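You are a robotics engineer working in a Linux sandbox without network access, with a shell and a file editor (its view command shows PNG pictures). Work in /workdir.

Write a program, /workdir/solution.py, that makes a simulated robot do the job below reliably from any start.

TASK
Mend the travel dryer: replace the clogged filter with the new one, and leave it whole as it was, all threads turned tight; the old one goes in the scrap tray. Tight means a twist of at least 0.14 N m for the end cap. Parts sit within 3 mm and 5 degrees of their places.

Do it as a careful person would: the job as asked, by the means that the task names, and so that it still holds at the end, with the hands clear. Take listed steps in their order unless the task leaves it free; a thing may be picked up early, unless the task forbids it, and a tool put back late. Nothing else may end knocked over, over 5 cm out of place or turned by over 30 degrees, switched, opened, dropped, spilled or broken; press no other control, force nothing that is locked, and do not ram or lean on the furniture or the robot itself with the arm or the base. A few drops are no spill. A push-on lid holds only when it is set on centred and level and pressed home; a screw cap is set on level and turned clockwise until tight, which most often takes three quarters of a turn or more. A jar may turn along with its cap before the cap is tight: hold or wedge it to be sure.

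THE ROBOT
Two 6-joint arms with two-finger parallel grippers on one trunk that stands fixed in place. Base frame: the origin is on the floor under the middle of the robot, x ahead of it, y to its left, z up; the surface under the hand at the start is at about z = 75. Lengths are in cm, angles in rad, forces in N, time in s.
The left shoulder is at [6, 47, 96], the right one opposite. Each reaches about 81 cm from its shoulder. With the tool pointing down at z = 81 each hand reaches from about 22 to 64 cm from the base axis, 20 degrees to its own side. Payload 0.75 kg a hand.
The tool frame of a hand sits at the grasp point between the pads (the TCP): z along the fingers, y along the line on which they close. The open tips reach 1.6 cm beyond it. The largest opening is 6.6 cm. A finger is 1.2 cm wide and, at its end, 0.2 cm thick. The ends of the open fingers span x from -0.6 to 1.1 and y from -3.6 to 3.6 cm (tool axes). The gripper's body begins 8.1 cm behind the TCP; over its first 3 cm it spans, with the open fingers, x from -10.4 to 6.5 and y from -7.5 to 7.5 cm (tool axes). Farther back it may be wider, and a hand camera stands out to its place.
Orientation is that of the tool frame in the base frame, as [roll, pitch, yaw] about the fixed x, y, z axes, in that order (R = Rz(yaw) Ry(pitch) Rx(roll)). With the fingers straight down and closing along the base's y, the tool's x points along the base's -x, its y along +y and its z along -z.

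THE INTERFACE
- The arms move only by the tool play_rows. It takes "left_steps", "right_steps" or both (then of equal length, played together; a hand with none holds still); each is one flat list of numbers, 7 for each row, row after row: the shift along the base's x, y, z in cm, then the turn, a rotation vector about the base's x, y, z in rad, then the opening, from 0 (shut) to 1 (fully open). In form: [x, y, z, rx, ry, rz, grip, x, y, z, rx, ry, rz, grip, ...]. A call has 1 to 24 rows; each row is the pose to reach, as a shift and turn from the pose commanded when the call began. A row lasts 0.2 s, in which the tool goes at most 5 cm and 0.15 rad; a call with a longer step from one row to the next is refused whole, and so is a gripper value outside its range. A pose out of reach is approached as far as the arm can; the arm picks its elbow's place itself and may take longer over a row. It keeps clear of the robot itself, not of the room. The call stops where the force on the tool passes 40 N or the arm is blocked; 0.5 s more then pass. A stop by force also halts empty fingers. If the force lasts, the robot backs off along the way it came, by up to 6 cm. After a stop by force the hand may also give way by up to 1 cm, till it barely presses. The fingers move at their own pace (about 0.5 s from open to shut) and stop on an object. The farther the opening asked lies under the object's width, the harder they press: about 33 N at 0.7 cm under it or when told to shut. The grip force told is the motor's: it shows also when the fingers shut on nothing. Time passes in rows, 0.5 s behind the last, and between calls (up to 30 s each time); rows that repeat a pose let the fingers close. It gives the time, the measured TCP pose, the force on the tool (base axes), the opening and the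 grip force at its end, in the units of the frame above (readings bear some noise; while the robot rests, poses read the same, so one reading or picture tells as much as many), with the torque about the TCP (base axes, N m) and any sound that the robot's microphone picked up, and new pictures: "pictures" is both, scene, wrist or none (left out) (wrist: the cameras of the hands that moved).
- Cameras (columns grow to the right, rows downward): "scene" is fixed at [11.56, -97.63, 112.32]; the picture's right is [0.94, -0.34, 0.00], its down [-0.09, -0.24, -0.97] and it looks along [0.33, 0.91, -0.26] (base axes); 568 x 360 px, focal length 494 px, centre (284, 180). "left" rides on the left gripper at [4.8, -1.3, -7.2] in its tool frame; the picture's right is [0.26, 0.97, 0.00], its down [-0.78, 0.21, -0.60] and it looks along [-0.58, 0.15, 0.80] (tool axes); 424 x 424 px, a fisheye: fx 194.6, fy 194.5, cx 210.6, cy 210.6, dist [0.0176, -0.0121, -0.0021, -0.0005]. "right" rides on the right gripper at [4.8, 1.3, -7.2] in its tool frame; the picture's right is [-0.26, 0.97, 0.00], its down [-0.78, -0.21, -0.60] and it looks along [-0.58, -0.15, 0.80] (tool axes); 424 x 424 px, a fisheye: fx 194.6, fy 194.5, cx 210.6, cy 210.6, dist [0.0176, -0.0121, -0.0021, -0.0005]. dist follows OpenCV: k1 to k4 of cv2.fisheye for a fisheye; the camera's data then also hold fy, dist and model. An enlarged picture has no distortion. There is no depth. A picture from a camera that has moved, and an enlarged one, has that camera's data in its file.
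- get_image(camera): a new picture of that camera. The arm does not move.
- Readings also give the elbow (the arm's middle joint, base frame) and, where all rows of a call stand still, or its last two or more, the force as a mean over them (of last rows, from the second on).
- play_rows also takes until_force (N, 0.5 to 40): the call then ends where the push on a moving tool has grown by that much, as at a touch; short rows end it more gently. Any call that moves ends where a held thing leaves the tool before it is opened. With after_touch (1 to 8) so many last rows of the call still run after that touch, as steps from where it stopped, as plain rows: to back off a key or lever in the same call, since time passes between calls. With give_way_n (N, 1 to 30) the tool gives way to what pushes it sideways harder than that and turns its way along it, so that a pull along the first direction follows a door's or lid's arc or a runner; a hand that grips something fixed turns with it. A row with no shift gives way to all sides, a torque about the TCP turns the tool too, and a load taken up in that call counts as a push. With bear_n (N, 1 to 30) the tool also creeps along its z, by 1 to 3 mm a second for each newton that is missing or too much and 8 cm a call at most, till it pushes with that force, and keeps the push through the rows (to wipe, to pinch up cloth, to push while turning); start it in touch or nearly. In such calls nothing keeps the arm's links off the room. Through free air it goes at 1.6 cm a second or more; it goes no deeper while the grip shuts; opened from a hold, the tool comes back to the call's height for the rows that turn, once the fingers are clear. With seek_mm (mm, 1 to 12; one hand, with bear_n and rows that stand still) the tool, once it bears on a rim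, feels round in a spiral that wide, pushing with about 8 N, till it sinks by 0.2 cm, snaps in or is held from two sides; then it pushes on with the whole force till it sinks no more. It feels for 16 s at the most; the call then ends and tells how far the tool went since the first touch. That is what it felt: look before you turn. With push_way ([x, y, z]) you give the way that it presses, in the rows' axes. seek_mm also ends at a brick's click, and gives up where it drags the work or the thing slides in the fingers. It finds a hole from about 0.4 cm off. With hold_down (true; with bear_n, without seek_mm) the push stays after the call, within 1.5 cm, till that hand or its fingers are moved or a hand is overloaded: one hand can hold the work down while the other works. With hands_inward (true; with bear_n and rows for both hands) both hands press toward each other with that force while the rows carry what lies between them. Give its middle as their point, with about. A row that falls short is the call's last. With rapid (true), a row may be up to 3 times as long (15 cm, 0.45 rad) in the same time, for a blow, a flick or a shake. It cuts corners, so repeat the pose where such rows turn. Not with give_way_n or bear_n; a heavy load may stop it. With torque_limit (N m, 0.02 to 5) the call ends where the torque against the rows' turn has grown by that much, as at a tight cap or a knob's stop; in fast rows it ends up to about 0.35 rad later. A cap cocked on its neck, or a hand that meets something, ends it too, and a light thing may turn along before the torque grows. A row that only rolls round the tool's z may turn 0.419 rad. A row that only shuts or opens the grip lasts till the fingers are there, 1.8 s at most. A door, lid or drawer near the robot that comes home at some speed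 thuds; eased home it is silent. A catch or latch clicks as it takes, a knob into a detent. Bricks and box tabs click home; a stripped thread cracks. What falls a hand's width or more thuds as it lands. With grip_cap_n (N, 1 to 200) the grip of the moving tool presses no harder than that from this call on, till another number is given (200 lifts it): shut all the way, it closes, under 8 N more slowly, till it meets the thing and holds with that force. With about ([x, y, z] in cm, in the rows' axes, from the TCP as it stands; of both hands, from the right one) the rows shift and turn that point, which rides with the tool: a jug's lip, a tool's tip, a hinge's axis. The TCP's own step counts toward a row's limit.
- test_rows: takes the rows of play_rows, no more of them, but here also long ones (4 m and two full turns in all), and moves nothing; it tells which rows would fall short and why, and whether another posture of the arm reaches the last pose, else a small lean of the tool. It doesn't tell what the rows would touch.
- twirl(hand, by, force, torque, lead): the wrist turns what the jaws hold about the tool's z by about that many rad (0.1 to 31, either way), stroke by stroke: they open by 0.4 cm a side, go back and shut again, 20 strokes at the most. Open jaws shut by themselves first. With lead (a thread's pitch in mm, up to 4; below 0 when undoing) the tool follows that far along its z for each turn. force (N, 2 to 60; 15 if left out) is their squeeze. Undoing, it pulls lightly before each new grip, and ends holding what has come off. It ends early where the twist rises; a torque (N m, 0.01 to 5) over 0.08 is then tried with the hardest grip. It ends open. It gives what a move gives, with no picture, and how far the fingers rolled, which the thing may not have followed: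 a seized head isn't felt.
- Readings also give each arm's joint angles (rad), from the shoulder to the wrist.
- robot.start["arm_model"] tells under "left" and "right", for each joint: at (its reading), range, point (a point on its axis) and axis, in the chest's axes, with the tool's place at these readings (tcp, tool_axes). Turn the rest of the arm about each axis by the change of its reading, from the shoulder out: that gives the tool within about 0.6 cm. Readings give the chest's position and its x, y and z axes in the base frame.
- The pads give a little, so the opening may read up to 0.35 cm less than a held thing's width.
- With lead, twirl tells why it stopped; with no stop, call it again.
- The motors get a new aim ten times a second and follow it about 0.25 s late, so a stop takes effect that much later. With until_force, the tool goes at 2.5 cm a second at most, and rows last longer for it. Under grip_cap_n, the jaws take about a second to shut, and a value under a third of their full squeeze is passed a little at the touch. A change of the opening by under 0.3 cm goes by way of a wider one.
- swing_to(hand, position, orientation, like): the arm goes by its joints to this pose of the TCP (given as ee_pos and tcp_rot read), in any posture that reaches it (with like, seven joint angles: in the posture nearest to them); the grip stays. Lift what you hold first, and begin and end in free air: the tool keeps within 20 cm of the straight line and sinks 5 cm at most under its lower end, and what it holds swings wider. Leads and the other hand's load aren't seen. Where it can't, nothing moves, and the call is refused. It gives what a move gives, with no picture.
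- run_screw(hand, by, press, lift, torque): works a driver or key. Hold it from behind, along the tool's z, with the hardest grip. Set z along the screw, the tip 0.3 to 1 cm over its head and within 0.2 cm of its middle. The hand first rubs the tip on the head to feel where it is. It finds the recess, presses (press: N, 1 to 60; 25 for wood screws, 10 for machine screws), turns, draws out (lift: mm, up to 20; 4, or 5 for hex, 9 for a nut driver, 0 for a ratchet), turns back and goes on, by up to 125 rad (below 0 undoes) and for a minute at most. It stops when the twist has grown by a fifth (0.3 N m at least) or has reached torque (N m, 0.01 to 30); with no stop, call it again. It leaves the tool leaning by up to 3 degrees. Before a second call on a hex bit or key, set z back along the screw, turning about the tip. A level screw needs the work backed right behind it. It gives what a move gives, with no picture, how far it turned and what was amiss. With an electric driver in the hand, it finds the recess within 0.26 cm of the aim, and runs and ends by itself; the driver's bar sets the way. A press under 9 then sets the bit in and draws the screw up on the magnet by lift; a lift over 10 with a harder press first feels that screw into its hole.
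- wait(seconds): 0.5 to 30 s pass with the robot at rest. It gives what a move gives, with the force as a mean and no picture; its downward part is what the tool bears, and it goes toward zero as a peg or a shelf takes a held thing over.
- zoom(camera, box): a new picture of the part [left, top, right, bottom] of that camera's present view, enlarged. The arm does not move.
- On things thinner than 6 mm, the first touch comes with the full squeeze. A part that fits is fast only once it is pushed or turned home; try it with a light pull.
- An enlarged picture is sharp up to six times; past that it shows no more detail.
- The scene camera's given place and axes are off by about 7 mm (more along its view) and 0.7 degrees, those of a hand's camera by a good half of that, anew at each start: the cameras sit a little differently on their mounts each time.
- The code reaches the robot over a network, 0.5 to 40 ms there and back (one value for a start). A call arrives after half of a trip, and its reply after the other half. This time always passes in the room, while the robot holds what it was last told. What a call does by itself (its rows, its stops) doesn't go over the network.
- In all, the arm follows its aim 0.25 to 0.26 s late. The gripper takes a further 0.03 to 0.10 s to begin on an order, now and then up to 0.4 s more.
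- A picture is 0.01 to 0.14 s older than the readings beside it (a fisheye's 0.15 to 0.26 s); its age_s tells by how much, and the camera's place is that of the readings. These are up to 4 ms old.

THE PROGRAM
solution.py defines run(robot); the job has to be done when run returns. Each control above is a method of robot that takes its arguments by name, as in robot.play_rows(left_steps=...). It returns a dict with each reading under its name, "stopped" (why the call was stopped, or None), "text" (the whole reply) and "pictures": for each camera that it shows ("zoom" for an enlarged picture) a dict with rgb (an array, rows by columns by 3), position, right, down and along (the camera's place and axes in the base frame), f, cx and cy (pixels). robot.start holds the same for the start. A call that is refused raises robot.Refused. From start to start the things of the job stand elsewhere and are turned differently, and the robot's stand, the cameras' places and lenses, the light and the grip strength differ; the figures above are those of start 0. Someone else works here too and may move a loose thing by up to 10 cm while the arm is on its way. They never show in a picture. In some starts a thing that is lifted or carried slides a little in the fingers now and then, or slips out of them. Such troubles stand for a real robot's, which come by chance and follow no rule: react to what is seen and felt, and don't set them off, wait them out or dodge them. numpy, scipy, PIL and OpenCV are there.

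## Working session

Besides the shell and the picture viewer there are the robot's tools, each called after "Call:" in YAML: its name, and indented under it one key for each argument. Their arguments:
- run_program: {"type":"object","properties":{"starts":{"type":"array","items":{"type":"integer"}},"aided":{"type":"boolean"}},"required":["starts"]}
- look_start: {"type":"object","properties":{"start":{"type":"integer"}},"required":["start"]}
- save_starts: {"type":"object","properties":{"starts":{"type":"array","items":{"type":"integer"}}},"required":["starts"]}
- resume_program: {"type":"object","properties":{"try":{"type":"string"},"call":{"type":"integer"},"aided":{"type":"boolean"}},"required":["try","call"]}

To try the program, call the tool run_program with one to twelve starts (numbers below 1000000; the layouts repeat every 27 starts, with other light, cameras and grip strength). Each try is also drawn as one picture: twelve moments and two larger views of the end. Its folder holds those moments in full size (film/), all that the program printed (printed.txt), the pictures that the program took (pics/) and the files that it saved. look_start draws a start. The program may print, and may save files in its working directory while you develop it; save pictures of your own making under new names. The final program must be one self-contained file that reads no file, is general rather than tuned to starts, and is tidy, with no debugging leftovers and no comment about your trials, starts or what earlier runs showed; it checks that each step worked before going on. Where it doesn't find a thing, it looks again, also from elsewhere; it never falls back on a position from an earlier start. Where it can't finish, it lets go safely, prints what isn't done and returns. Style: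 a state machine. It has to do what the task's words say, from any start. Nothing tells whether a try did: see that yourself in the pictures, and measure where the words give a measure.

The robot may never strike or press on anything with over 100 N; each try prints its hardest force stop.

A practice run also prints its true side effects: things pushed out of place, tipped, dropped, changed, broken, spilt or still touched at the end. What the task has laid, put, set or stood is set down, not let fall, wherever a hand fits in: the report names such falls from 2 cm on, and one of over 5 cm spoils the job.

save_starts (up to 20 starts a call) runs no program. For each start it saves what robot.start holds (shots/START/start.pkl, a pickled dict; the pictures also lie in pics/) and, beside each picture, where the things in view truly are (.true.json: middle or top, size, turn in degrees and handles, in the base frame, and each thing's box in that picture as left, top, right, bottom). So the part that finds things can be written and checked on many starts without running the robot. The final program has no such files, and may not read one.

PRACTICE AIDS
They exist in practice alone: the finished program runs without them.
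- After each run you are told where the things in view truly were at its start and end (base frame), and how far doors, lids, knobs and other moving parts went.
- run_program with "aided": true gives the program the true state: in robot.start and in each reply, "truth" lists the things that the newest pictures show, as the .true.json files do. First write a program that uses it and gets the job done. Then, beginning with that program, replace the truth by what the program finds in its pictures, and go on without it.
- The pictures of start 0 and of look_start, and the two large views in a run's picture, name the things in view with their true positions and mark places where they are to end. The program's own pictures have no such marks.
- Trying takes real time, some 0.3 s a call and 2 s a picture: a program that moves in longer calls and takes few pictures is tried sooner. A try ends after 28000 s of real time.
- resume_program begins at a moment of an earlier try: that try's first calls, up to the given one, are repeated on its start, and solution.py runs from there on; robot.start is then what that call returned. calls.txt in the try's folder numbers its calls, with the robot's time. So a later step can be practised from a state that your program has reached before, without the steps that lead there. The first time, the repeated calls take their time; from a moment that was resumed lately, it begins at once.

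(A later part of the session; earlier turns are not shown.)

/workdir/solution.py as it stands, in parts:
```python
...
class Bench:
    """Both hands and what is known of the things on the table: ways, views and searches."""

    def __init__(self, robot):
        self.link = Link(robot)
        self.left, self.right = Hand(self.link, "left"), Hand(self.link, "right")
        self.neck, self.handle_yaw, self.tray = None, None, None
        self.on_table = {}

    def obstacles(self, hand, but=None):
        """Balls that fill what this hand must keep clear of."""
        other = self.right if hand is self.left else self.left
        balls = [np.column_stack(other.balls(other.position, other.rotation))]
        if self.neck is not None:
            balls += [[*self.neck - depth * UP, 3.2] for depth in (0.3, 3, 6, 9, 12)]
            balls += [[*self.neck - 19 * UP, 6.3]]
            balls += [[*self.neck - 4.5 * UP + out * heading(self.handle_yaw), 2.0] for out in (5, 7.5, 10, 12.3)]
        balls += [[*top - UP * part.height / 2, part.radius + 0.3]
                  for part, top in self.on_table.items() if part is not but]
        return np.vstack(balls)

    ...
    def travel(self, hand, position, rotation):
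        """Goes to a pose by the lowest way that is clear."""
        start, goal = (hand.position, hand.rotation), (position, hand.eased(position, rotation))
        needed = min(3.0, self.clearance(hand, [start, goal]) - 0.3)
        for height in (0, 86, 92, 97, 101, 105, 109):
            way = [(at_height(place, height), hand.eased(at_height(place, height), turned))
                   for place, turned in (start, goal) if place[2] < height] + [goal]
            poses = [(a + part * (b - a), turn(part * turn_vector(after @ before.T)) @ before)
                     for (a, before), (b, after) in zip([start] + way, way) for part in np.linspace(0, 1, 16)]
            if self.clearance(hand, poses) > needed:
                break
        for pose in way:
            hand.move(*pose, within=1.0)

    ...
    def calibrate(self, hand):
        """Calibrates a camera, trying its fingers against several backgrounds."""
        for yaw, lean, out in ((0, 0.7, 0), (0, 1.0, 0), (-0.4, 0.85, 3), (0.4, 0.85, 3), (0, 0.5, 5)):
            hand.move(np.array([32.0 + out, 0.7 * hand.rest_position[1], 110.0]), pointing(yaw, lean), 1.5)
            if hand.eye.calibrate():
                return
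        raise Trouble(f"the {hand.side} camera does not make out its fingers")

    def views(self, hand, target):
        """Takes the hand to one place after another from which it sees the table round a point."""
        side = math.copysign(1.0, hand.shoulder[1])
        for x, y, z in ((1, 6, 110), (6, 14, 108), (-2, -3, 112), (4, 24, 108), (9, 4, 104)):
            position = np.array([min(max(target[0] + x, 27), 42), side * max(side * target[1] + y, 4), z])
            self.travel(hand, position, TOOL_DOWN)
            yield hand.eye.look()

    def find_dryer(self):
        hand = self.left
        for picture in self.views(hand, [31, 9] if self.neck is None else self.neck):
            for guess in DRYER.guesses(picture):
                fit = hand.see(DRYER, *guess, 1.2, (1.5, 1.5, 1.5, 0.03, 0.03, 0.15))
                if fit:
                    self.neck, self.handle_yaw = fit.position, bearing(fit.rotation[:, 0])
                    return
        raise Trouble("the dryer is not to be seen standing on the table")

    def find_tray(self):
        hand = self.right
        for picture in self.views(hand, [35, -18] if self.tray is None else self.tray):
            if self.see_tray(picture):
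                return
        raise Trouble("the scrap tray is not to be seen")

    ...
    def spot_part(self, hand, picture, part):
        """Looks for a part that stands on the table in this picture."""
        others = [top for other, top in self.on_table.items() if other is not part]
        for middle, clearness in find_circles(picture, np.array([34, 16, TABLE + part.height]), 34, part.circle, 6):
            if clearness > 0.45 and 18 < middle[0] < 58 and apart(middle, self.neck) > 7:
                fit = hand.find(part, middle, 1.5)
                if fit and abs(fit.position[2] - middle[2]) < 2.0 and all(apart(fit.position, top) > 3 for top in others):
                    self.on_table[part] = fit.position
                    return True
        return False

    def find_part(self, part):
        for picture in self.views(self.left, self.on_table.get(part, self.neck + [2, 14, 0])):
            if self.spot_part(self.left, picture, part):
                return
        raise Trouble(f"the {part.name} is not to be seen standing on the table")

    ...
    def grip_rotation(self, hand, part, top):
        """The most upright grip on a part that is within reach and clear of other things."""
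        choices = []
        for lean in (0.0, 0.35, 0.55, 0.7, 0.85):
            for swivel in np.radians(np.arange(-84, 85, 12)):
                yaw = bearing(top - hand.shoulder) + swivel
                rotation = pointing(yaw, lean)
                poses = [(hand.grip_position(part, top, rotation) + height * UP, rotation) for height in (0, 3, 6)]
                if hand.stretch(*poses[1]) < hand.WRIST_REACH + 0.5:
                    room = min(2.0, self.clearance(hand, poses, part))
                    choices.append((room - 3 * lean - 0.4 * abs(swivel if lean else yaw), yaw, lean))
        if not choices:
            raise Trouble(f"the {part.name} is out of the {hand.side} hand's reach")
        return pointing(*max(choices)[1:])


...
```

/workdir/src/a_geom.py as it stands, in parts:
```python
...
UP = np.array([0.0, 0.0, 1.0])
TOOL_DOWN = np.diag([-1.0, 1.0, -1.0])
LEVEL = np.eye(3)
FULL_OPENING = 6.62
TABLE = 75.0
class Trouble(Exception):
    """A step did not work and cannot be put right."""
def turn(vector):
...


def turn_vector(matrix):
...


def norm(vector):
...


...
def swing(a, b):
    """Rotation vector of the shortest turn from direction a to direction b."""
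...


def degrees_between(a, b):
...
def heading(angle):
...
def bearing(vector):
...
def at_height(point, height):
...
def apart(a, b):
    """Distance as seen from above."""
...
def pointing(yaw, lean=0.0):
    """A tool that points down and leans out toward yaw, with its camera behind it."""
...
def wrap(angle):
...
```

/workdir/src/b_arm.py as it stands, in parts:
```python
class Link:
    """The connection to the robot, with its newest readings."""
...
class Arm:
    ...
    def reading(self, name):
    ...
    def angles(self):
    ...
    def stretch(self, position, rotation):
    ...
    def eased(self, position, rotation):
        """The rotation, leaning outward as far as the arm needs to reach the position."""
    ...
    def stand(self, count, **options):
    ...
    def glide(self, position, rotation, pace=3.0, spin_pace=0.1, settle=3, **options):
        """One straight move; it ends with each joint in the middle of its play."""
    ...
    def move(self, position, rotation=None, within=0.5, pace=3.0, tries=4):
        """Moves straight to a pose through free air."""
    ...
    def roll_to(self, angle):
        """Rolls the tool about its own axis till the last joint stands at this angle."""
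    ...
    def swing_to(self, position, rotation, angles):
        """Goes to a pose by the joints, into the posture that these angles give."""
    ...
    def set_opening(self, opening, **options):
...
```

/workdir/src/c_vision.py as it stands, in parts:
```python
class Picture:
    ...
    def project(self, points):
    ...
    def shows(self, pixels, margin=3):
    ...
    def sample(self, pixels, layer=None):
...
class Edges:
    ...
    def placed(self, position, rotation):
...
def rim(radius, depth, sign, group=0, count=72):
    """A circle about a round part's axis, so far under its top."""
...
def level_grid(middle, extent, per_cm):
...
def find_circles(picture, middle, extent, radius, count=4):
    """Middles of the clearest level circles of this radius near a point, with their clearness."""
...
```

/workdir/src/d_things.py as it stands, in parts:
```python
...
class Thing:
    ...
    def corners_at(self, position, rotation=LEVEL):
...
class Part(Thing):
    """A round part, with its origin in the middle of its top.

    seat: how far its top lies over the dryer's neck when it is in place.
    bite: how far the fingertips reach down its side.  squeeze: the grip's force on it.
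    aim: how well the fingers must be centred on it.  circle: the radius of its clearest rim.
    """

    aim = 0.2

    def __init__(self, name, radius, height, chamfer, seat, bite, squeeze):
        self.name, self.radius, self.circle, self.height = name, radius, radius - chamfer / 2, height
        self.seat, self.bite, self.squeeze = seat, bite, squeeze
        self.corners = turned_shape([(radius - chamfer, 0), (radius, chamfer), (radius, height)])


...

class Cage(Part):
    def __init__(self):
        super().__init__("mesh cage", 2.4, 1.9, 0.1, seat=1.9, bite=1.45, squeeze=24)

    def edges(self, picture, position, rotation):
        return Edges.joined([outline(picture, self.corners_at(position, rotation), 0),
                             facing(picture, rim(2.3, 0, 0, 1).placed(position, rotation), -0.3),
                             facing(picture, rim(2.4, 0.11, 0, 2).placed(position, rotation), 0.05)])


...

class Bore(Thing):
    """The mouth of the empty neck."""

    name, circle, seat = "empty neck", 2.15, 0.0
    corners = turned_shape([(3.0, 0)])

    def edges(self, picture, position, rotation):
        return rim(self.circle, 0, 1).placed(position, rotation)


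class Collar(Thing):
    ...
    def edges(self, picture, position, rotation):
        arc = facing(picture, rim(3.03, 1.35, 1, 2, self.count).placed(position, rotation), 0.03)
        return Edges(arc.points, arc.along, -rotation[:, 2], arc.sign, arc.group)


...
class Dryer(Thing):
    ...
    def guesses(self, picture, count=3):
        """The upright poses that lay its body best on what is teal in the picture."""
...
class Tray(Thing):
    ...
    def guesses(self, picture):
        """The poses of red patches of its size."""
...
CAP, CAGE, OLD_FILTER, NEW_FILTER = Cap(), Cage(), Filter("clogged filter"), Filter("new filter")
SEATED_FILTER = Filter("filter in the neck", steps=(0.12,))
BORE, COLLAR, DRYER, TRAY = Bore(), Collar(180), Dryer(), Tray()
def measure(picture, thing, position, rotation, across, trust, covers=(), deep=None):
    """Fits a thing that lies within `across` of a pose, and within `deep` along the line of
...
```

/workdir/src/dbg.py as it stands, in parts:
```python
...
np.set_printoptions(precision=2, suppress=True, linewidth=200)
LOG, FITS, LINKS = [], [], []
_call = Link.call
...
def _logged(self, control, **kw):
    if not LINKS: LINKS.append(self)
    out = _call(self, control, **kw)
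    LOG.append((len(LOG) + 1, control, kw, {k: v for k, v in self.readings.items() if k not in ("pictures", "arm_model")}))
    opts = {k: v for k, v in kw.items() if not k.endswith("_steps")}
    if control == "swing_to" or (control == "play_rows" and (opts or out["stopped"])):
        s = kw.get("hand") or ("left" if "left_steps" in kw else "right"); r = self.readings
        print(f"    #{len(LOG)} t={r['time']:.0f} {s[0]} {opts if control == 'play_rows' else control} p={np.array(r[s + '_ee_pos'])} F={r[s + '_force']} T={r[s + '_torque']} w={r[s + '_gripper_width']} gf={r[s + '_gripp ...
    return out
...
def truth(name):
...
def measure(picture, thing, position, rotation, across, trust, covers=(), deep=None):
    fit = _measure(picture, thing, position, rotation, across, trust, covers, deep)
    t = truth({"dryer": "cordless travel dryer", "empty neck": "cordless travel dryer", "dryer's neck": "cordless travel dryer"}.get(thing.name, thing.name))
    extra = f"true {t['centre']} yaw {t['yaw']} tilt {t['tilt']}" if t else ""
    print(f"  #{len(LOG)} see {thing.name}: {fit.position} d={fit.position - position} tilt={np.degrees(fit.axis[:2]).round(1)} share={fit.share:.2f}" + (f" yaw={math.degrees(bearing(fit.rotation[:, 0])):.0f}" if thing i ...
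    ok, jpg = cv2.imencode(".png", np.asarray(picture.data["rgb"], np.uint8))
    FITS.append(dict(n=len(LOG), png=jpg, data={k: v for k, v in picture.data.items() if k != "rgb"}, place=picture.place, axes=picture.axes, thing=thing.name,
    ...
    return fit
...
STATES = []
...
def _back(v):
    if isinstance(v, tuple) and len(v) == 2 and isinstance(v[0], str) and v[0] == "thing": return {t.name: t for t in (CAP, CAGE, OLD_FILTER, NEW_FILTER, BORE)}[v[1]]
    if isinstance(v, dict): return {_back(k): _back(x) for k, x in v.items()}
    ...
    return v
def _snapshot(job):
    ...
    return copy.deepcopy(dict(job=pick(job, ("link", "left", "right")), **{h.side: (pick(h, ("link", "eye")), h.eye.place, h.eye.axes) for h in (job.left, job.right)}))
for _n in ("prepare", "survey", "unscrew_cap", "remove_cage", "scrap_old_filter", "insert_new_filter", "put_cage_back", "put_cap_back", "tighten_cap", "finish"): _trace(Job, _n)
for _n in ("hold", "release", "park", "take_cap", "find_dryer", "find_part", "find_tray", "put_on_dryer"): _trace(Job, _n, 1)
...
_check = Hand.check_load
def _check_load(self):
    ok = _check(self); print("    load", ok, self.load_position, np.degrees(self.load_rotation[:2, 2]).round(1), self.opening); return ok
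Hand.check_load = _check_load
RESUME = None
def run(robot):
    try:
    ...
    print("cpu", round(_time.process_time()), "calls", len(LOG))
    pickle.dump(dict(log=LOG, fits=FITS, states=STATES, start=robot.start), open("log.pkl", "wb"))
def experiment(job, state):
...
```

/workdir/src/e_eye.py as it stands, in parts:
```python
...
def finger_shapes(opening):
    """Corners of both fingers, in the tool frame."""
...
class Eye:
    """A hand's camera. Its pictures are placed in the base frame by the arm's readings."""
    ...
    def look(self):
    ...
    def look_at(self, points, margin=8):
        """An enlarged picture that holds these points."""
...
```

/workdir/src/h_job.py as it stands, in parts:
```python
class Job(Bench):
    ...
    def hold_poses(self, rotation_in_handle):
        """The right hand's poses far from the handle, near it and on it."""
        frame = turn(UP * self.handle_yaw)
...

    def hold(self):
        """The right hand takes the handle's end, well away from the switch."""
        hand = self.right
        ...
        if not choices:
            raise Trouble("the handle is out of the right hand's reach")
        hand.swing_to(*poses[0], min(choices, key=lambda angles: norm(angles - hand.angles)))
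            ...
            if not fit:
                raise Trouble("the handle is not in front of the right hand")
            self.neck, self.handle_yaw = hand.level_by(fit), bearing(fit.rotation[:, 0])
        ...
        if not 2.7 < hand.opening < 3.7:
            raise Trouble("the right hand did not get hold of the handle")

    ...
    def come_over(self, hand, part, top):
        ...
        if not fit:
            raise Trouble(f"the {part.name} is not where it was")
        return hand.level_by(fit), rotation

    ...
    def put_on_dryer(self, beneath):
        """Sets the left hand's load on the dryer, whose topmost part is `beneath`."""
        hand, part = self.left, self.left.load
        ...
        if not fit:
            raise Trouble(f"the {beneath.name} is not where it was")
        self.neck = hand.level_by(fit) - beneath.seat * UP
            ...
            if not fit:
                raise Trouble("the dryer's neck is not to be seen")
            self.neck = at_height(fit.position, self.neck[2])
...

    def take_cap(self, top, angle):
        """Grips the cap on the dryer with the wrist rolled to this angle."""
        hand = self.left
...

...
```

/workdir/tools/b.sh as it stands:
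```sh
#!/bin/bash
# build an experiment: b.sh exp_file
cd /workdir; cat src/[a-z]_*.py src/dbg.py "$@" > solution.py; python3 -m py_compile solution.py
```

```bash
cd /workdir; python3 - <<'EOF'
p='src/d_things.py'; s=open(p).read()
s=s.replace("rim(3.03, 1.35, 1, 2, self.count)","rim(3.03, 1.4, 1, 2, self.count)")
s=s.replace('''    seat: how far its top lies over the dryer's neck when it is in place.
''','''    seat: how far its top lies over the dryer's neck when it is in place.
    entry: how far its foot is over the neck where its close fit begins.
''')
s=s.replace('''    aim = 0.2

''','''    aim, entry = 0.2, 0.0

''')
s=s.replace('''class Cage(Part):
''','''class Cage(Part):
    entry = 1.6

''')
s=s.replace('''class Bore(Thing):''','''class Bore(Thing):''').replace('''name, circle, seat = "empty neck", 2.15, 0.0''','''name, circle, seat = "empty neck", 2.17, 0.0''')
open(p,'w').write(s)
EOF
cat > src/f_hand.py <<'EOF'
class Hand(Arm):
    """An arm with its camera and the part that it holds."""

    BALLS = np.array([[0, 3.6, 0.9, 0.8], [-0.3, 4.2, -1.8, 1.5], [-0.5, 4.8, -5.3, 2.2], [0, 5.3, -9.8, 2.3],
                      [0, 1.8, -9.8, 2.5], [-8.2, 0.8, -10.2, 2.2], [-4.5, 0, -11.5, 2.0], [4.8, 1.3, -8.2, 1.7],
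                      [0, 0, -14.5, 3.0], [0, 0, -19.0, 3.5]])
    BALLS = np.vstack([BALLS, BALLS * [1, -1, 1, 1]])

    def __init__(self, link, side):
        super().__init__(link, side)
        self.eye = Eye(link, self)
        self.rest_position = np.array([30.0, math.copysign(32.0, self.shoulder[1]), 107.0])
        self.load, self.load_position, self.load_rotation = None, None, None

    def play(self, rows, **options):
        reply = super().play(rows, **options)
        if self.load and self.opening < 2 * self.load.radius - 1.0:
            part, self.load = self.load, None
            raise Trouble(f"the {part.name} slipped out of the {self.side} hand")
        return reply

    def balls(self, position, rotation):
        """Middles and radii of balls that fill the hand and its load at this pose."""
        balls = self.BALLS
        if self.load:
            middle = self.load_position - self.load_rotation[:, 2] * self.load.height / 2
            balls = np.vstack([balls, [*middle, self.load.radius]])
        return position + balls[:, :3] @ rotation.T, balls[:, 3]

    def load_pose(self):
        return self.position + self.rotation @ self.load_position, self.rotation @ self.load_rotation

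    def load_foot(self):
        top, rotation = self.load_pose()
        return top - self.load.height * rotation[:, 2]

    def covers(self):
        """The bodies that stand in the camera's way."""
        bodies = [self.position + corners @ self.rotation.T for corners in finger_shapes(self.opening)]
        return bodies + [self.load.corners_at(*self.load_pose())] if self.load else bodies

    def picture_of(self, corners, across):
        scale = self.eye.lens.focal[0] / norm(corners.mean(0) - self.eye.placed(self.eye.lens.data).place)
        return self.eye.look_at(corners, 4 + across * scale)

    def see(self, thing, position, rotation=LEVEL, across=0.6, tilt=0.04):
        """The pose of a round thing that is about where it is expected; None if it isn't."""
        picture = self.picture_of(thing.corners_at(position, rotation), across)
        fit = measure(picture, thing, position, rotation, across, (1, 1, 1, tilt, tilt, 1e-4), self.covers())
        return fit if fit.share > thing.sure else None

    def see_dryer(self, neck, rotation, across, yaws):
        """The pose of the dryer near this one, sought from these turns; None if it isn't there."""
        picture, fits = self.picture_of(DRYER.corners_at(neck, rotation), across), []
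        for turned in (turn(UP * yaw) @ rotation for yaw in yaws):
            fits.append(measure(picture, DRYER, neck + 5 * (rotation - turned)[:, 0], turned, across,
                                (1.5, 1.5, 1.5, 0.05, 0.05, 0.15), self.covers()))
        fit = max(fits, key=lambda fit: fit.merit)
        return fit if fit.share > DRYER.sure else None

    def find(self, thing, position, extent, picture=None):
        """The pose of an upright round thing within `extent` of a point; None if it isn't there."""
        picture = picture or self.picture_of(thing.corners_at(position), extent)
        for middle, clearness in find_circles(picture, position, extent, thing.circle, 3):
            if clearness > 0.25:
                fit = measure(picture, thing, middle, LEVEL, 0.3, (1, 1, 1, 0.08, 0.08, 1e-4), self.covers(), 1.8)
                if fit.share > thing.sure and degrees_between(fit.axis, UP) < 12:
                    return fit
        return None

    def level_by(self, fit, gain=1.0):
        """Corrects the hand's rotation by a thing that is upright, and returns the thing's position."""
        change = turn(gain * swing(fit.axis, UP))
        self.correction = change @ self.correction
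        return self.position + change @ (fit.position - self.position)

    def upright(self):
        """The nearest rotation with the fingers straight down."""
        return turn(swing(-self.rotation[:, 2], UP)) @ self.rotation

    @staticmethod
    def grip_position(part, top, rotation):
        """Where the TCP goes for the fingertips to reach down the part's sides by its bite."""
        down = -rotation[2, 2]
        along = 1.75 - (part.bite / 2 - 0.45 * math.sqrt(max(0.0, 1 - down ** 2))) / down
        return top - UP * part.bite / 2 - along * rotation[:, 2]

    def close_in(self, part, top, rotation):
        """Lowers the open fingers round a part, looking again at each step; returns its top."""
        for height in (part.bite + 0.9, 0.0):
            for _ in range(3):
                aim = self.grip_position(part, top, rotation) + height * UP
                self.move(aim, rotation, 0.12, pace=0.5 if height == 0 else 1.5, tries=1)
                fit = self.see(part, top)
                if not fit:
                    raise Trouble(f"the {part.name} is not under the {self.side} hand")
                top = self.level_by(fit, 0.6 if height else 0.0)
                miss = self.grip_position(part, top, rotation) + height * UP - self.position
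                if norm(miss[:2]) < part.aim + 0.03 * height and abs(miss[2]) < (0.7 if height else 0.2):
                    break
        return top

    def clasp(self, part, top):
        """Shuts the fingers on a part and notes how it lies in them."""
        self.set_opening(0, grip_cap_n=part.squeeze)
        if abs(self.opening - 2 * part.radius + 0.17) > 0.3:
            raise Trouble(f"the {self.side} hand did not get hold of the {part.name}")
        self.load = part
        self.load_position, self.load_rotation = (top - self.position) @ self.rotation * [1, 0, 1], self.rotation.T

    def check_load(self, picture=None, showing=None):
        """Looks how the part lies in the fingers now: it may have slid or tipped between them."""
        part, (position, rotation), fits = showing or self.load, self.load_pose(), []
        picture = picture or self.picture_of(part.corners_at(position, rotation), 1.2)
        for tip, across in ((0, 0.5), (0, 1.4), (0.25, 1.2), (-0.25, 1.2)):
            fits.append(measure(picture, part, position, turn(tip * self.rotation[:, 1]) @ rotation, across,
                                (1, 1, 1, 0.15, 0.15, 1e-4), self.covers()[:2]))
            if fits[-1].share > 0.75:
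                break
        fit = max(fits, key=lambda fit: fit.merit)
        if fit.share < part.sure:
            return False
        self.load_position = (fit.position - self.position) @ self.rotation
        self.load_rotation = self.rotation.T @ fit.rotation
        return True

    def pose_for_load(self, foot, rotation):
        """The tool's pose, near this rotation, at which its load stands upright on a point."""
        rotation = turn(swing(rotation @ self.load_rotation[:, 2], UP)) @ rotation
        return foot + self.load.height * UP - rotation @ self.load_position, rotation

    def bear_down(self, force, rows=10):
        return self.stand(rows, bear_n=force, push_way=[0, 0, -1])

    def let_go(self):
        """Opens the fingers and lifts them clear of what they held."""
        part, self.load = self.load, None
        self.set_opening(2 * part.radius + 1.8)
        self.glide(self.position + (part.bite + 1.2) * UP, self.rotation, pace=0.8)
        self.grip = 1.0


EOF
cat > src/g_bench.py <<'EOF'
class Bench:
    """Both hands and what is known of the things on the table: ways, views and searches."""

    def __init__(self, robot):
        self.link = Link(robot)
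        self.left, self.right = Hand(self.link, "left"), Hand(self.link, "right")
        self.neck, self.handle_yaw, self.tray = None, None, None
        self.on_table = {}

    def obstacles(self, hand, but=None):
        """Balls that fill what this hand must keep clear of."""
        other = self.right if hand is self.left else self.left
        balls = [np.column_stack(other.balls(other.position, other.rotation))]
        if self.neck is not None:
            balls += [[*self.neck - depth * UP, 3.2] for depth in (0.3, 3, 6, 9, 12)]
            balls += [[*self.neck - 19 * UP, 6.3]]
            balls += [[*self.neck - 4.5 * UP + out * heading(self.handle_yaw), 2.1] for out in (5, 7.5, 10, 12.3)]
        balls += [[*top - UP * part.height / 2, part.radius + 0.3]
                  for part, top in self.on_table.items() if part is not but]
        return np.vstack(balls)

    def clearance(self, hand, poses, but=None):
        obstacles, least = self.obstacles(hand, but), math.inf
        for pose in poses:
            middles, radii = hand.balls(*pose)
            gaps = np.linalg.norm(middles[:, None] - obstacles[:, :3], axis=-1) - radii[:, None] - obstacles[:, 3]
            least = min(least, gaps.min())
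        return least

    def travel(self, hand, position, rotation):
        """Goes to a pose by the lowest way that is clear."""
        start, goal = (hand.position, hand.rotation), (position, hand.eased(position, rotation))
        needed = min(3.0, self.clearance(hand, [start, goal]) - 0.3)
        for height in (0, 86, 92, 97, 101, 105, 109):
            way = [(at_height(place, height), hand.eased(at_height(place, height), turned))
                   for place, turned in (start, goal) if place[2] < height] + [goal]
            poses = [(a + part * (b - a), turn(part * turn_vector(after @ before.T)) @ before)
                     for (a, before), (b, after) in zip([start] + way, way) for part in np.linspace(0, 1, 16)]
            if self.clearance(hand, poses) > needed:
                break
        for pose in way:
            hand.move(*pose, within=1.0)

    def rest(self, hand):
        self.travel(hand, hand.rest_position, TOOL_DOWN)

    def calibrate(self, hand):
        """Calibrates a camera, trying its fingers against several backgrounds."""
        for yaw, lean, out in ((0, 0.7, 0), (0, 1.0, 0), (-0.4, 0.85, 3), (0.4, 0.85, 3), (0, 0.5, 5)):
            hand.move(np.array([32.0 + out, 0.66 * hand.rest_position[1], 110.0]), pointing(yaw, lean), 1.5)
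            if hand.eye.calibrate():
                return
        raise Trouble(f"the {hand.side} camera does not make out its fingers")

    def views(self, hand, target):
        """Takes the hand to one place after another from which it sees the table round a point."""
        side = math.copysign(1.0, hand.shoulder[1])
        for x, y, z in ((4, 6, 109), (8, 14, 108), (0, -3, 110), (4, 24, 108), (12, 4, 104)):
            position = np.array([min(max(target[0] + x, 28), 44), side * max(side * target[1] + y, 4), z])
            self.travel(hand, position, TOOL_DOWN)
            yield hand.eye.look()

    def find_dryer(self):
        hand = self.left
        for picture in self.views(hand, [31, 9] if self.neck is None else self.neck):
            for guess in DRYER.guesses(picture):
                fit = hand.see_dryer(*guess, 2.2, (0, -0.17, 0.17, -0.34, 0.34))
                if fit and abs(fit.position[2] - TABLE - DRYER.height) < 2.5:
                    self.neck, self.handle_yaw = at_height(fit.position, TABLE + DRYER.height), bearing(fit.rotation[:, 0])
                    return
        raise Trouble("the dryer is not to be seen standing on the table")

    def topmost(self):
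        """What is uppermost on the dryer; None if nothing sits there as it should."""
        hand = self.left
        for offset in ([2, 0, 8.0], [0, 3, 7.0]):
            self.travel(hand, self.neck + offset, TOOL_DOWN)
            picture = hand.picture_of(CAP.corners_at(self.neck + UP), 3.5)
            for thing in (CAP, CAGE, SEATED_FILTER, BORE):
                fit = hand.find(thing, self.neck + thing.seat * UP, 3.0, picture)
                if fit and -0.8 < fit.position[2] - self.neck[2] - thing.seat < (1.6 if thing is CAP else 0.8):
                    self.neck = at_height(fit.position, self.neck[2])
                    return thing
        return None

    def find_tray(self):
        hand = self.right
        for picture in self.views(hand, [35, -18] if self.tray is None else self.tray):
            if self.see_tray(picture):
                return
        raise Trouble("the scrap tray is not to be seen")

    def see_tray(self, picture):
        for guess in TRAY.guesses(picture):
            fit = measure(picture, TRAY, *guess, 1.2, (1.5, 1.5, 1.0, 0.02, 0.02, 0.15), self.right.covers())
            if fit.share > TRAY.sure:
                self.tray = fit.position
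                return True
        return False

    def spot_part(self, hand, picture, part):
        """Looks for a part that stands on the table in this picture."""
        others = [top for other, top in self.on_table.items() if other is not part]
        for middle, clearness in find_circles(picture, np.array([34, 16, TABLE + part.height]), 34, part.circle, 6):
            if clearness > 0.45 and 18 < middle[0] < 58 and apart(middle, self.neck) > 7:
                fit = hand.find(part, middle, 1.5)
                if fit and abs(fit.position[2] - middle[2]) < 2.0 and all(apart(fit.position, top) > 3 for top in others):
                    self.on_table[part] = at_height(fit.position, middle[2])
                    return True
        return False

    def find_part(self, part):
        for picture in self.views(self.left, self.on_table.get(part, self.neck + [2, 14, 0])):
            if self.spot_part(self.left, picture, part):
                return
        raise Trouble(f"the {part.name} is not to be seen standing on the table")

    def free_spot(self):
        """The handiest place on the bare mat to the left of the dryer."""
        hand, ground = self.left, at_height(self.neck, TABLE)
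        self.travel(hand, np.array([44.0, min(self.neck[1] + 19, 38.0), 102.0]), TOOL_DOWN)
        picture, grid = hand.eye.look(), level_grid([34, ground[1] + 18, TABLE], 24, 2)
        pixels = picture.project(grid)
        colours = picture.sample(pixels, cv2.GaussianBlur(picture.rgb, (0, 0), 1.0))
        grey = colours.mean(-1)
        mat = np.median(grey[np.linalg.norm(grid - ground - [2, 14, 0], axis=-1) < 9])
        strange = (grey > 1.7 * mat + 10) | (grey < 0.4 * mat) | (np.ptp(colours, axis=-1) > 0.3 * grey + 8)
        clutter = cv2.blur(np.float32(strange | ~picture.shows(pixels)), (21, 21), borderType=cv2.BORDER_REPLICATE)
        cost = 60 * clutter + 0.2 * np.linalg.norm(grid - ground - [0, 17, 0], axis=-1)
        too_near = [27.5 - grid[..., 0], grid[..., 0] - 41, ground[1] + 8 - grid[..., 1]]
        for place, distance in [(ground, 14.0)] + [(top, 9.5) for top in self.on_table.values()]:
            too_near.append(distance - np.linalg.norm(grid[..., :2] - place[:2], axis=-1))
        cost += 2 * np.maximum(0, too_near).sum(0)
        return grid.reshape(-1, 3)[cost.argmin()]

    def grip_rotation(self, hand, part, top):
        """The most upright grip on a part that is within reach and clear of other things, and its clearance."""
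        choices = []
        for lean in (0.0, 0.35, 0.55, 0.7, 0.85):
            for swivel in np.radians(np.arange(-84, 85, 12)):
                yaw = bearing(top - hand.shoulder) + swivel
                rotation = pointing(yaw, lean)
                poses = [(hand.grip_position(part, top, rotation) + height * UP, rotation) for height in (0, 3, 6)]
                if hand.stretch(*poses[1]) < hand.WRIST_REACH + 0.5:
                    room = min(2.0, self.clearance(hand, poses, part))
                    choices.append((room - 3 * lean - 0.4 * abs(swivel if lean else yaw), yaw, lean, room))
        if not choices:
            raise Trouble(f"the {part.name} is out of the {hand.side} hand's reach")
        _, yaw, lean, room = max(choices)
        return pointing(yaw, lean), room


EOF
cat > src/h_moves.py <<'EOF'
class Worker(Bench):
    """The moves that the job is made of."""

    PITCH = 0.3
    STROKE = 2.85

    def __init__(self, robot):
        super().__init__(robot)
        self.holding, self.way_back = False, []
        self.neck_height, self.level_at_neck = TABLE + DRYER.height, LEVEL

    def hold_poses(self, rotation_in_handle):
        """The right hand's poses far from the handle, near it and on it."""
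        frame = turn(UP * self.handle_yaw)
        rotation, above = frame @ rotation_in_handle, frame @ np.cross([1, 0, 0], -rotation_in_handle[:, 1])
        grip = self.neck + frame @ [11.3, 0, -DRYER.HANDLE_DEPTH] + 0.3 * above
        return [(grip + back * frame[:, 0] + up * above, rotation) for back, up in ((7, 9), (2, 6), (0, 0))]

    def hold_grip(self):
        """A grip on the handle that the right arm reaches, and the arm's posture in front of it."""
        hand = self.right
        for lean, roll in ((1.15, 0), (1.15, 0.3), (1.15, -0.3), (1.1, 0.55), (1.1, -0.55), (1.0, 0.8), (1.0, -0.8)):
            grip = turn([roll, 0, 0]) @ pointing(math.pi, lean)
            poses = self.hold_poses(grip)
            postures = [hand.posture(*poses[0], wrist)
                        for wrist in ((0, -0.8), (1.2, -0.8), (-1.2, -0.8), (1.2, 1), (-1.2, 1))]
            postures = [angles for angles in postures if angles is not None and abs(angles[5]) < 2.4]
            if postures and all(hand.stretch(*pose) < hand.WRIST_REACH for pose in poses):
                return grip, min(postures, key=lambda angles: norm(angles - hand.angles))
        raise Trouble("the handle is out of the right hand's reach")

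    def hold(self):
        """The right hand takes the handle's end, well away from the switch."""
        hand = self.right
        if self.holding:
            return
        if self.left.position[1] < self.neck[1] + 13:
            self.rest(self.left)
        self.rest(hand)
        grip, posture = self.hold_grip()
        hand.swing_to(*self.hold_poses(grip)[0], posture)
        self.way_back = self.hold_poses(grip)[:1]
        for step, across, yaws in ((0, 3.0, (0, -0.15, 0.15)), (1, 1.0, (0,))):
            hand.move(*self.hold_poses(grip)[step], within=0.6)
            fit = hand.see_dryer(self.neck, turn(UP * self.handle_yaw), across, yaws)
            if not fit:
                raise Trouble("the handle is not in front of the right hand")
            self.neck, self.handle_yaw = hand.level_by(fit, 0.5 if step else 1.0), bearing(fit.rotation[:, 0])
        self.way_back = self.hold_poses(grip)[1::-1]
        hand.move(*self.hold_poses(grip)[2], within=0.15, pace=1.0, tries=3)
        hand.set_opening(0, grip_cap_n=200)
        self.holding, self.neck = True, at_height(self.neck, self.neck_height)
        if not 2.7 < hand.opening < 3.7:
            raise Trouble("the right hand did not get hold of the handle")

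    def release(self):
        hand = self.right
        if self.way_back:
            hand.set_opening(FULL_OPENING)
            self.holding = False
            while self.way_back:
                hand.move(*self.way_back.pop(0), within=1.0, pace=1.5)
            hand.swing_to(hand.rest_position, TOOL_DOWN, hand.posture(hand.rest_position, TOOL_DOWN))

    def come_over(self, hand, part, top):
        """Brings the open hand over a part; returns its top, None if it isn't there, and the grip's rotation."""
        rotation, room = self.grip_rotation(hand, part, top)
        if room < 1.0 and self.holding and top[2] < TABLE + 8:
            self.rest(hand)
            self.release()
            rotation, _ = self.grip_rotation(hand, part, top)
        self.travel(hand, hand.grip_position(part, top, rotation) + (part.bite + 4.5) * UP, rotation)
        fit = hand.find(part, top, 4.0)
        return (hand.level_by(fit) if fit else None), rotation

    def grip_on_dryer(self, hand, part, showing):
        top, rotation = self.come_over(hand, showing, self.neck + part.seat * UP)
        if top is None:
            raise Trouble(f"the {part.name} is not where it was")
        top = hand.close_in(showing, top, rotation)
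        self.neck = top - part.seat * UP
        hand.clasp(part, top)

    def lift_from_table(self, part):
        hand = self.left
        for look_round in (part not in self.on_table, True, True):
            if look_round:
                self.find_part(part)
            top, rotation = self.come_over(hand, part, self.on_table[part])
            if top is not None:
                break
        else:
            raise Trouble(f"the {part.name} is not where it was seen")
        self.on_table[part] = top
        hand.clasp(part, hand.close_in(part, top, rotation))
        del self.on_table[part]
        hand.glide(hand.position + 3.5 * UP, rotation, pace=1.0, settle=1)

    def set_down(self, hand, foot, rotation):
        """Stands the load on a surface; returns where its top is then."""
        self.travel(hand, *hand.pose_for_load(foot + 4.0 * UP, rotation))
        hand.check_load()
        hand.move(*hand.pose_for_load(foot + 1.3 * UP, rotation), within=0.4, pace=1.0)
        hand.bear_down(4)
        top = hand.load_pose()[0]
        hand.let_go()
        return top

    def park(self):
        hand, part, foot = self.left, self.left.load, self.free_spot()
        rotation, _ = self.grip_rotation(hand, part, foot + part.height * UP)
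        self.on_table[part] = self.set_down(hand, foot, rotation)

    def look_at_neck(self, showing=None):
        """Sees the left hand's load and the neck in one picture; returns the way from the neck to the load's foot."""
        hand = self.left
        picture = hand.picture_of(np.vstack([hand.load.corners_at(*hand.load_pose()), COLLAR.corners_at(self.neck)]), 0.3)
        if not hand.check_load(picture, showing):
            raise Trouble(f"the {hand.load.name} does not lie in the fingers as it should")
        fit = measure(picture, COLLAR, self.neck, LEVEL, 0.8, (1, 1, 0.02, 1e-4, 1e-4, 1e-4), hand.covers(), 0)
        if fit.share < COLLAR.sure:
            raise Trouble("the dryer's neck is not to be seen")
        self.neck = at_height(fit.position, self.neck_height)
        return hand.load_foot() - self.neck

    def line_up(self, height, within):
        """Brings the load's foot onto the dryer's axis, this high over the neck."""
        hand = self.left
        for _ in range(4):
            hand.glide(*hand.pose_for_load(self.neck + height * UP, TOOL_DOWN), pace=0.8)
            if norm(self.look_at_neck()[:2]) < within:
                return

    def put_on_dryer(self, beneath, showing):
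        """Sets the left hand's load on the dryer, whose topmost part is `beneath`."""
        hand, part = self.left, self.left.load
        self.hold()
        self.travel(hand, *hand.pose_for_load(self.neck + [4.5, 0, beneath.seat + 4.0], TOOL_DOWN))
        hand.correction = self.level_at_neck
        fit = hand.find(beneath, self.neck + beneath.seat * UP, 3.5)
        if not fit:
            raise Trouble(f"the {beneath.name} is not where it was")
        self.neck = at_height(fit.position, self.neck_height)
        hand.check_load()
        self.line_up(beneath.seat + 1.2, 0.2 if beneath.seat > part.entry else 0.8)
        for _ in range(4):
            self.line_up(part.entry + 0.4, 0.11)
            hand.glide(*hand.pose_for_load(self.neck + (part.entry - 0.8) * UP, TOOL_DOWN), pace=0.15)
            if self.look_at_neck(showing)[2] < part.entry - 0.15 and degrees_between(hand.load_pose()[1][:, 2], UP) < 5:
                hand.bear_down(5)
                return
            hand.glide(hand.position + UP, hand.rotation, pace=0.4)
        raise Trouble(f"the {part.name} does not go into its place")

    def check_seat(self, part):
        """Looks whether the topmost part sits level and all the way down."""
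        fit = self.left.see(part, self.neck + part.seat * UP, tilt=0.15)
        if not fit or degrees_between(fit.axis, UP) > 4.5 or fit.position[2] - self.neck_height - part.seat > 0.28:
            raise Trouble(f"the {part.name} does not sit right")

    def take_cap(self, top, angle):
        """Grips the cap on the dryer with the wrist rolled to this angle."""
        hand = self.left
        hand.roll_to(angle)
        hand.clasp(CAP, hand.close_in(CAP, top, hand.upright()))

    def turn_cap(self, by, **options):
        """Turns the held cap counterclockwise, following its thread; False if the turn was stopped."""
        hand = self.left
        position, rotation = hand.position, hand.upright()
        for angle in np.linspace(0, by, math.ceil(abs(by) / 1.45) + 1)[1:]:
            rise = self.PITCH * angle / (2 * math.pi)
            if hand.glide(position + rise * UP, turn(angle * UP) @ rotation, settle=1, **options)["stopped"]:
                return False
        return True

    def cap_comes_off(self):
        """Lifts the cap a little and looks whether the dryer stays behind."""
        hand, start = self.left, self.left.position
        hand.glide(start + 1.0 * UP, hand.rotation, pace=0.2)
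        picture = hand.picture_of(COLLAR.corners_at(self.neck), 0.8)
        fit = measure(picture, COLLAR, self.neck + 0.3 * UP, LEVEL, 0.8, (1, 1, 1, 1e-4, 1e-4, 1e-4), hand.covers())
        if fit.share > COLLAR.sure and hand.load_pose()[0][2] - fit.position[2] > CAP.seat + 1.1:
            return True
        hand.glide(start, hand.rotation, pace=0.2)
        return False


EOF
rm src/h_job.py; cat > src/i_job.py <<'EOF'
class Job(Worker):
    """The state machine. Each state does one step, checks it, and names the next."""

    def __init__(self, robot):
        super().__init__(robot)
        self.scrapped = False

    def prepare(self):
        self.calibrate(self.right)
        self.rest(self.right)
        self.calibrate(self.left)
        return self.take_stock

    def take_stock(self):
        """Looks how far the dryer is taken apart, and goes on from there."""
        self.find_dryer()
        if not self.scrapped and NEW_FILTER not in self.on_table:
            self.find_part(NEW_FILTER)
        topmost = self.topmost()
        if topmost is None:
            raise Trouble("something lies askew on the dryer")
        if self.scrapped:
            return {BORE: self.insert_new_filter, SEATED_FILTER: self.put_cage_back,
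                    CAGE: self.put_cap_back, CAP: self.tighten_cap}[topmost]
        return {CAP: self.unscrew_cap, CAGE: self.remove_cage, SEATED_FILTER: self.scrap_old_filter}[topmost]

    def unscrew_cap(self):
        hand = self.left
        self.hold()
        top, _ = self.come_over(hand, CAP, self.neck + CAP.seat * UP)
        if top is None:
            raise Trouble("the end cap is not where it was")
        self.neck = at_height(top, self.neck_height)
        for stroke in range(1, 7):
            self.take_cap(top, -self.STROKE)
            self.turn_cap(2 * self.STROKE)
            top = hand.load_pose()[0]
            if stroke >= 3 and self.cap_comes_off():
                hand.glide(hand.position + 3.5 * UP, hand.rotation, pace=0.5)
                hand.roll_to(0.9)
                self.park()
                return self.remove_cage
            hand.let_go()
        raise Trouble("the end cap does not come off")

    def remove_cage(self):
        hand = self.left
        self.hold()
        self.grip_on_dryer(hand, CAGE, CAGE)
        self.neck_height, self.level_at_neck = self.neck[2], hand.correction
        hand.glide(hand.position + 3.3 * UP, hand.rotation, pace=0.4)
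        self.park()
        return self.scrap_old_filter

    def scrap_old_filter(self):
        hand = self.right
        self.rest(self.left)
        self.release()
        self.find_tray()
        self.grip_on_dryer(hand, OLD_FILTER, SEATED_FILTER)
        hand.glide(hand.position + 3.3 * UP, hand.rotation, pace=0.4)
        hand.check_load()
        rotation = turn(UP * wrap(1.6 - bearing(-hand.rotation[:, 0]))) @ hand.rotation
        self.travel(hand, *hand.pose_for_load(self.tray + 8.0 * UP, rotation))
        if not self.see_tray(hand.eye.look()):
            self.find_tray()
        self.set_down(hand, self.tray, rotation)
        self.scrapped = True
        self.rest(hand)
        return self.insert_new_filter

    def insert_new_filter(self):
        self.lift_from_table(NEW_FILTER)
        self.put_on_dryer(BORE, SEATED_FILTER)
        self.left.let_go()
        self.check_seat(SEATED_FILTER)
        return self.put_cage_back

    def put_cage_back(self):
        self.lift_from_table(CAGE)
        self.put_on_dryer(SEATED_FILTER, CAGE)
        self.left.let_go()
        self.check_seat(CAGE)
        return self.put_cap_back

    def put_cap_back(self):
        self.lift_from_table(CAP)
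        self.put_on_dryer(CAGE, CAP)
        return self.tighten_cap

    def tighten_cap(self):
        hand = self.left
        for _ in range(5):
            if not self.turn_cap(-hand.angles[5] - self.STROKE, torque_limit=0.15):
                break
            top = hand.load_pose()[0]
            hand.let_go()
            self.take_cap(top, self.STROKE)
        hand.let_go()
        hand.roll_to(0.9)
        self.check_seat(CAP)
        return self.finish

    def finish(self):
        self.rest(self.left)
        self.release()

    def work(self):
        state = self.prepare
        while state:
            state = state()


def run(robot):
    Job(robot).work()
EOF
python3 - <<'EOF'
p='/workdir/src/dbg.py'; s=open(p).read()
s=s.replace('''("prepare", "survey",''','''("prepare", "take_stock",''')
s=s.replace('''for t in (CAP, CAGE, OLD_FILTER, NEW_FILTER, BORE)}''','''for t in (CAP, CAGE, OLD_FILTER, NEW_FILTER, BORE, SEATED_FILTER)}''')
s=s.replace('''def _check_load(self):
    ok = _check(self);''','''def _check_load(self, *a):
    ok = _check(self, *a);''')
s=s.replace('''"dryer's neck": "cordless travel dryer"}''','''"dryer's neck": "cordless travel dryer", "filter in the neck": "new filter"}''')
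s=s.replace('''    out = _call(self, control, **kw)
''','''    t0 = _time.time(); out = _call(self, control, **kw); REAL.append((control, _time.time() - t0, self.readings["time"]))
''').replace("LOG, FITS, LINKS = [], [], []","LOG, FITS, LINKS, REAL = [], [], [], []").replace("states=STATES, start","real=REAL, states=STATES, start")
s=s.replace('''RESUME = None''','''_neck = Job.look_at_neck
def _look_at_neck(self, *a):
    out = _neck(self, *a); print("    off", out, np.degrees(self.left.load_pose()[1][:2, 2]).round(1), "F", self.left.reading("force")); return out
Job.look_at_neck = _look_at_neck
RESUME = None''')
s=s.replace('''extra = f"true {t['centre']} yaw {t['yaw']} tilt {t['tilt']}" if t else ""''','''extra = f"true {t['centre']} y{t['yaw']:.0f} t{t['tilt']}" if t else ""''')
open(p,'w').write(s)
EOF
cat > /tmp/e20.py <<'EOF'
RESUME = ("018_start4", "insert_new_filter")
def experiment(job, state):
    hand = job.left; job.holding = True; job.neck = np.array([31.2, 9.5, 91.65]); hand.grip = 0; job.right.grip = 0; job.scrapped = True
    job.way_back = job.hold_poses(turn(-UP * job.handle_yaw) @ job.right.rotation)[1::-1]
    job.neck_height = 91.65; job.level_at_neck = hand.correction = turn(np.radians([0.3, -0.6, 0])); hand.load = NEW_FILTER; del job.on_table[NEW_FILTER]
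    hand.load_position, hand.load_rotation = np.array([0, 0, 0.4]), hand.rotation.T
    hand.set_opening(0, grip_cap_n=24)
    job.put_on_dryer(BORE, SEATED_FILTER); hand.let_go(); job.check_seat(SEATED_FILTER)
    job.put_cage_back(); job.put_cap_back()
    STATES.append((len(LOG), "tighten_cap", _snapshot(job)))
    for _ in range(5):
        if not job.turn_cap(-hand.angles[5] - job.STROKE, torque_limit=0.12): break
        top = hand.load_pose()[0]; hand.let_go(); job.take_cap(top, job.STROKE)
    STATES.append((len(LOG), "finish", _snapshot(job)))
    for k in range(4):
        hand.stand(2); print(hand.angles[5], hand.reading("torque"), truth("end cap"))
    hand.let_go(); hand.see(CAP, job.neck + CAP.seat * UP)
EOF
tools/b.sh /tmp/e20.py
```

```text
(no output)
```

Call:
resume_program:
  try: "018_start4"
  call: 186
  aided: true

```text
start 4: the program ran to its end; ended at 330 s after 15 calls; force stops 0; side effects: hd body is still touched; picture: runs/020_start4/film.png
truly, at the start (base frame, cm): cordless travel dryer middle [33.2, 4.5, 83.4], turned -66.0 degrees; new filter middle [37.3, 31.8, 76.5], turned 52.0 degrees; end cap middle [31.6, 8.1, 92.5], turned -66.0 degrees; scrap tray top [47.2, -17.0, 75.4], turned -77.0 degrees; scrap tray middle [47.2, -17.0, 76.4], turned -77.0 degrees; sponge middle [55.0, 25.0, 76.6]; brush-cleaning rake middle [55.1, 8.0, 75.7], turned 10.0 degrees; old toothbrush middle [56.0, 1.5, 75.8], turned -10.0 degrees; lilac hairbrush middle [60.6, 16.0, 76.4], turned 3.0 degrees
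truly, at the end (base frame, cm): cordless travel dryer middle [32.4, 6.0, 83.4], turned -66.0 degrees; new filter middle [30.8, 9.5, 91.9], turned 54.0 degrees; mesh cage middle [27.7, 31.9, 75.9], turned -80.0 degrees; end cap middle [31.9, 23.4, 76.7], turned 79.0 degrees; old toothbrush middle [56.0, 1.5, 75.8], turned -10.0 degrees; scrap tray middle [47.2, -17.0, 76.4], turned -77.0 degrees; brush-cleaning rake middle [55.1, 8.0, 75.7], turned 10.0 degrees; lilac hairbrush middle [60.6, 16.0, 76.4], turned 3.0 degrees; sponge middle [55.0, 25.0, 76.6]; dryer leaflet middle [71.5, -23.5, 88.3], turned -90.0 degrees; plastic cup middle [70.5, 25.0, 80.0], turned -90.0 degrees
truly, parts that move: hair dryer switch slides from 0 (shut) to 24 (open) mm: -0 at the start, -0 to -0 on the way, -0 at the end; spray bottle trigger turns from 0 (shut) to 20 (open) degrees: -0 at the start, -0 to -0 on the way, -0 at the end
    #1 t=309 l {'grip_cap_n': 24} p=[37.51 31.89 80.97] F=[2.6, -1.2, -1.3] T=[0.09, 0.08, -0.16] w=4.03 gf=24.3 j6=0.353 
put_on_dryer #1 t=309 empty neck filter in the neck
hold #1 t=309
  #4 see empty neck: [30.89  9.17 91.73] d=[0.06 0.05 0.08] tilt=[0.6 2.1] share=1.00 true [32.4, 6.0, 83.4] y-66 t0
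  #5 see new filter: [35.85  9.36 98.39] d=[-0.07 -0.02  0.05] tilt=[-0.1 -1.3] share=0.87 true [35.7, 9.3, 97.1] y54 t1
    load True [ 0.07 -0.02  0.36] [ 2.  -0.8] 4.03
  #7 see new filter: [31.19  9.14 95.61] d=[-0.  0.  0.] tilt=[-0.7 -0.2] share=0.80 true [31.1, 9.1, 94.3] y54 t1
    load True [ 0.07 -0.01  0.35] [ 2.  -0.8] 4.03
  #7 see dryer's neck: [30.85  9.6  91.65] d=[-0.03  0.42 -0.  ] tilt=[-0.  0.] share=1.00 true [32.4, 6.0, 83.4] y-66 t0
    off [ 0.37 -0.44  0.96] [-0.7 -0.2] F [ 5.3 -6.3  1.1]
  #9 see new filter: [30.78  9.74 95.16] d=[-0.    0.    0.01] tilt=[ 0.7 -0.1] share=0.82 true [30.6, 9.7, 93.8] y55 t1
    load True [ 0.07 -0.01  0.35] [ 2.  -0.8] 4.03
  #9 see dryer's neck: [30.83  9.78 91.65] d=[-0.02  0.18  0.  ] tilt=[0. 0.] share=1.00 true [32.4, 6.0, 83.4] y-66 t0
    off [-0.08 -0.03  0.51] [ 0.7 -0.1] F [ 0.3 -0.1 -1.4]
  #11 see filter in the neck: [30.87  9.64 94.17] d=[ 0.   -0.   -0.01] tilt=[-0.4  0.6] share=0.81 true [30.7, 9.5, 92.8] y55 t1
    load True [ 0.07 -0.02  0.35] [ 2.1 -0.7] 4.03
  #11 see dryer's neck: [30.88  9.65 91.65] d=[ 0.05 -0.13  0.  ] tilt=[0. 0.] share=1.00 true [32.4, 6.0, 83.4] y-66 t0
    off [ 0.01 -0.05 -0.48] [-0.4  0.6] F [ 2.9 -4.8  0.8]
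    #12 t=326 l {'bear_n': 5, 'push_way': [0, 0, -1]} p=[31.01  9.64 93.61] F=[-0.2, -0.1, 7.0] T=[0.08, 0.02, 0.0] w=4.03 gf=24.8 j6=0.946 
  #15 see filter in the neck: [30.64  9.63 93.09] d=[-0.24 -0.03 -0.16] tilt=[-17.6   0.9] share=0.36 true [30.8, 9.5, 91.9] y54 t0
Traceback (most recent call last):
  File "solution.py", line 1432, in run
    experiment(job, state)
    ~~~~~~~~~~^^^^^^^^^^^^
  File "solution.py", line 1449, in experiment
    job.put_on_dryer(BORE, SEATED_FILTER); hand.let_go(); job.check_seat(SEATED_FILTER)
                                                          ~~~~~~~~~~~~~~^^^^^^^^^^^^^^^
  File "solution.py", line 1206, in check_seat
    raise Trouble(f"the {part.name} does not sit right")
<run_path>.Trouble: the filter in the neck does not sit right

cpu 5 calls 15
```

```bash
cd /workdir; grep -v "^    load True\|see dryer's neck" $(ls -d runs/* | tail -1)/printed.txt | cut -c1-250
```

```text
    #1 t=309 l {'grip_cap_n': 24} p=[37.51 31.89 80.97] F=[2.6, -1.2, -1.3] T=[0.09, 0.08, -0.16] w=4.03 gf=24.3 j6=0.353 
put_on_dryer #1 t=309 empty neck filter in the neck
hold #1 t=309
  #4 see empty neck: [30.89  9.17 91.73] d=[0.06 0.05 0.08] tilt=[0.6 2.1] share=1.00 true [32.4, 6.0, 83.4] y-66 t0
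  #5 see new filter: [35.85  9.36 98.39] d=[-0.07 -0.02  0.05] tilt=[-0.1 -1.3] share=0.87 true [35.7, 9.3, 97.1] y54 t1
  #7 see new filter: [31.19  9.14 95.61] d=[-0.  0.  0.] tilt=[-0.7 -0.2] share=0.80 true [31.1, 9.1, 94.3] y54 t1
    off [ 0.37 -0.44  0.96] [-0.7 -0.2] F [ 5.3 -6.3  1.1]
  #9 see new filter: [30.78  9.74 95.16] d=[-0.    0.    0.01] tilt=[ 0.7 -0.1] share=0.82 true [30.6, 9.7, 93.8] y55 t1
    off [-0.08 -0.03  0.51] [ 0.7 -0.1] F [ 0.3 -0.1 -1.4]
  #11 see filter in the neck: [30.87  9.64 94.17] d=[ 0.   -0.   -0.01] tilt=[-0.4  0.6] share=0.81 true [30.7, 9.5, 92.8] y55 t1
    off [ 0.01 -0.05 -0.48] [-0.4  0.6] F [ 2.9 -4.8  0.8]
    #12 t=326 l {'bear_n': 5, 'push_way': [0, 0, -1]} p=[31.01  9.64 93.61] F=[-0.2, -0.1, 7.0] T=[0.08, 0.02, 0.0] w=4.03 gf=24.8 j6=0.946 
  #15 see filter in the neck: [30.64  9.63 93.09] d=[-0.24 -0.03 -0.16] tilt=[-17.6   0.9] share=0.36 true [30.8, 9.5, 91.9] y54 t0
Traceback (most recent call last):
  File "solution.py", line 1432, in run
    experiment(job, state)
    ~~~~~~~~~~^^^^^^^^^^^^
  File "solution.py", line 1449, in experiment
    job.put_on_dryer(BORE, SEATED_FILTER); hand.let_go(); job.check_seat(SEATED_FILTER)
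                                                          ~~~~~~~~~~~~~~^^^^^^^^^^^^^^^
  File "solution.py", line 1206, in check_seat
    raise Trouble(f"the {part.name} does not sit right")
<run_path>.Trouble: the filter in the neck does not sit right

cpu 5 calls 15
```

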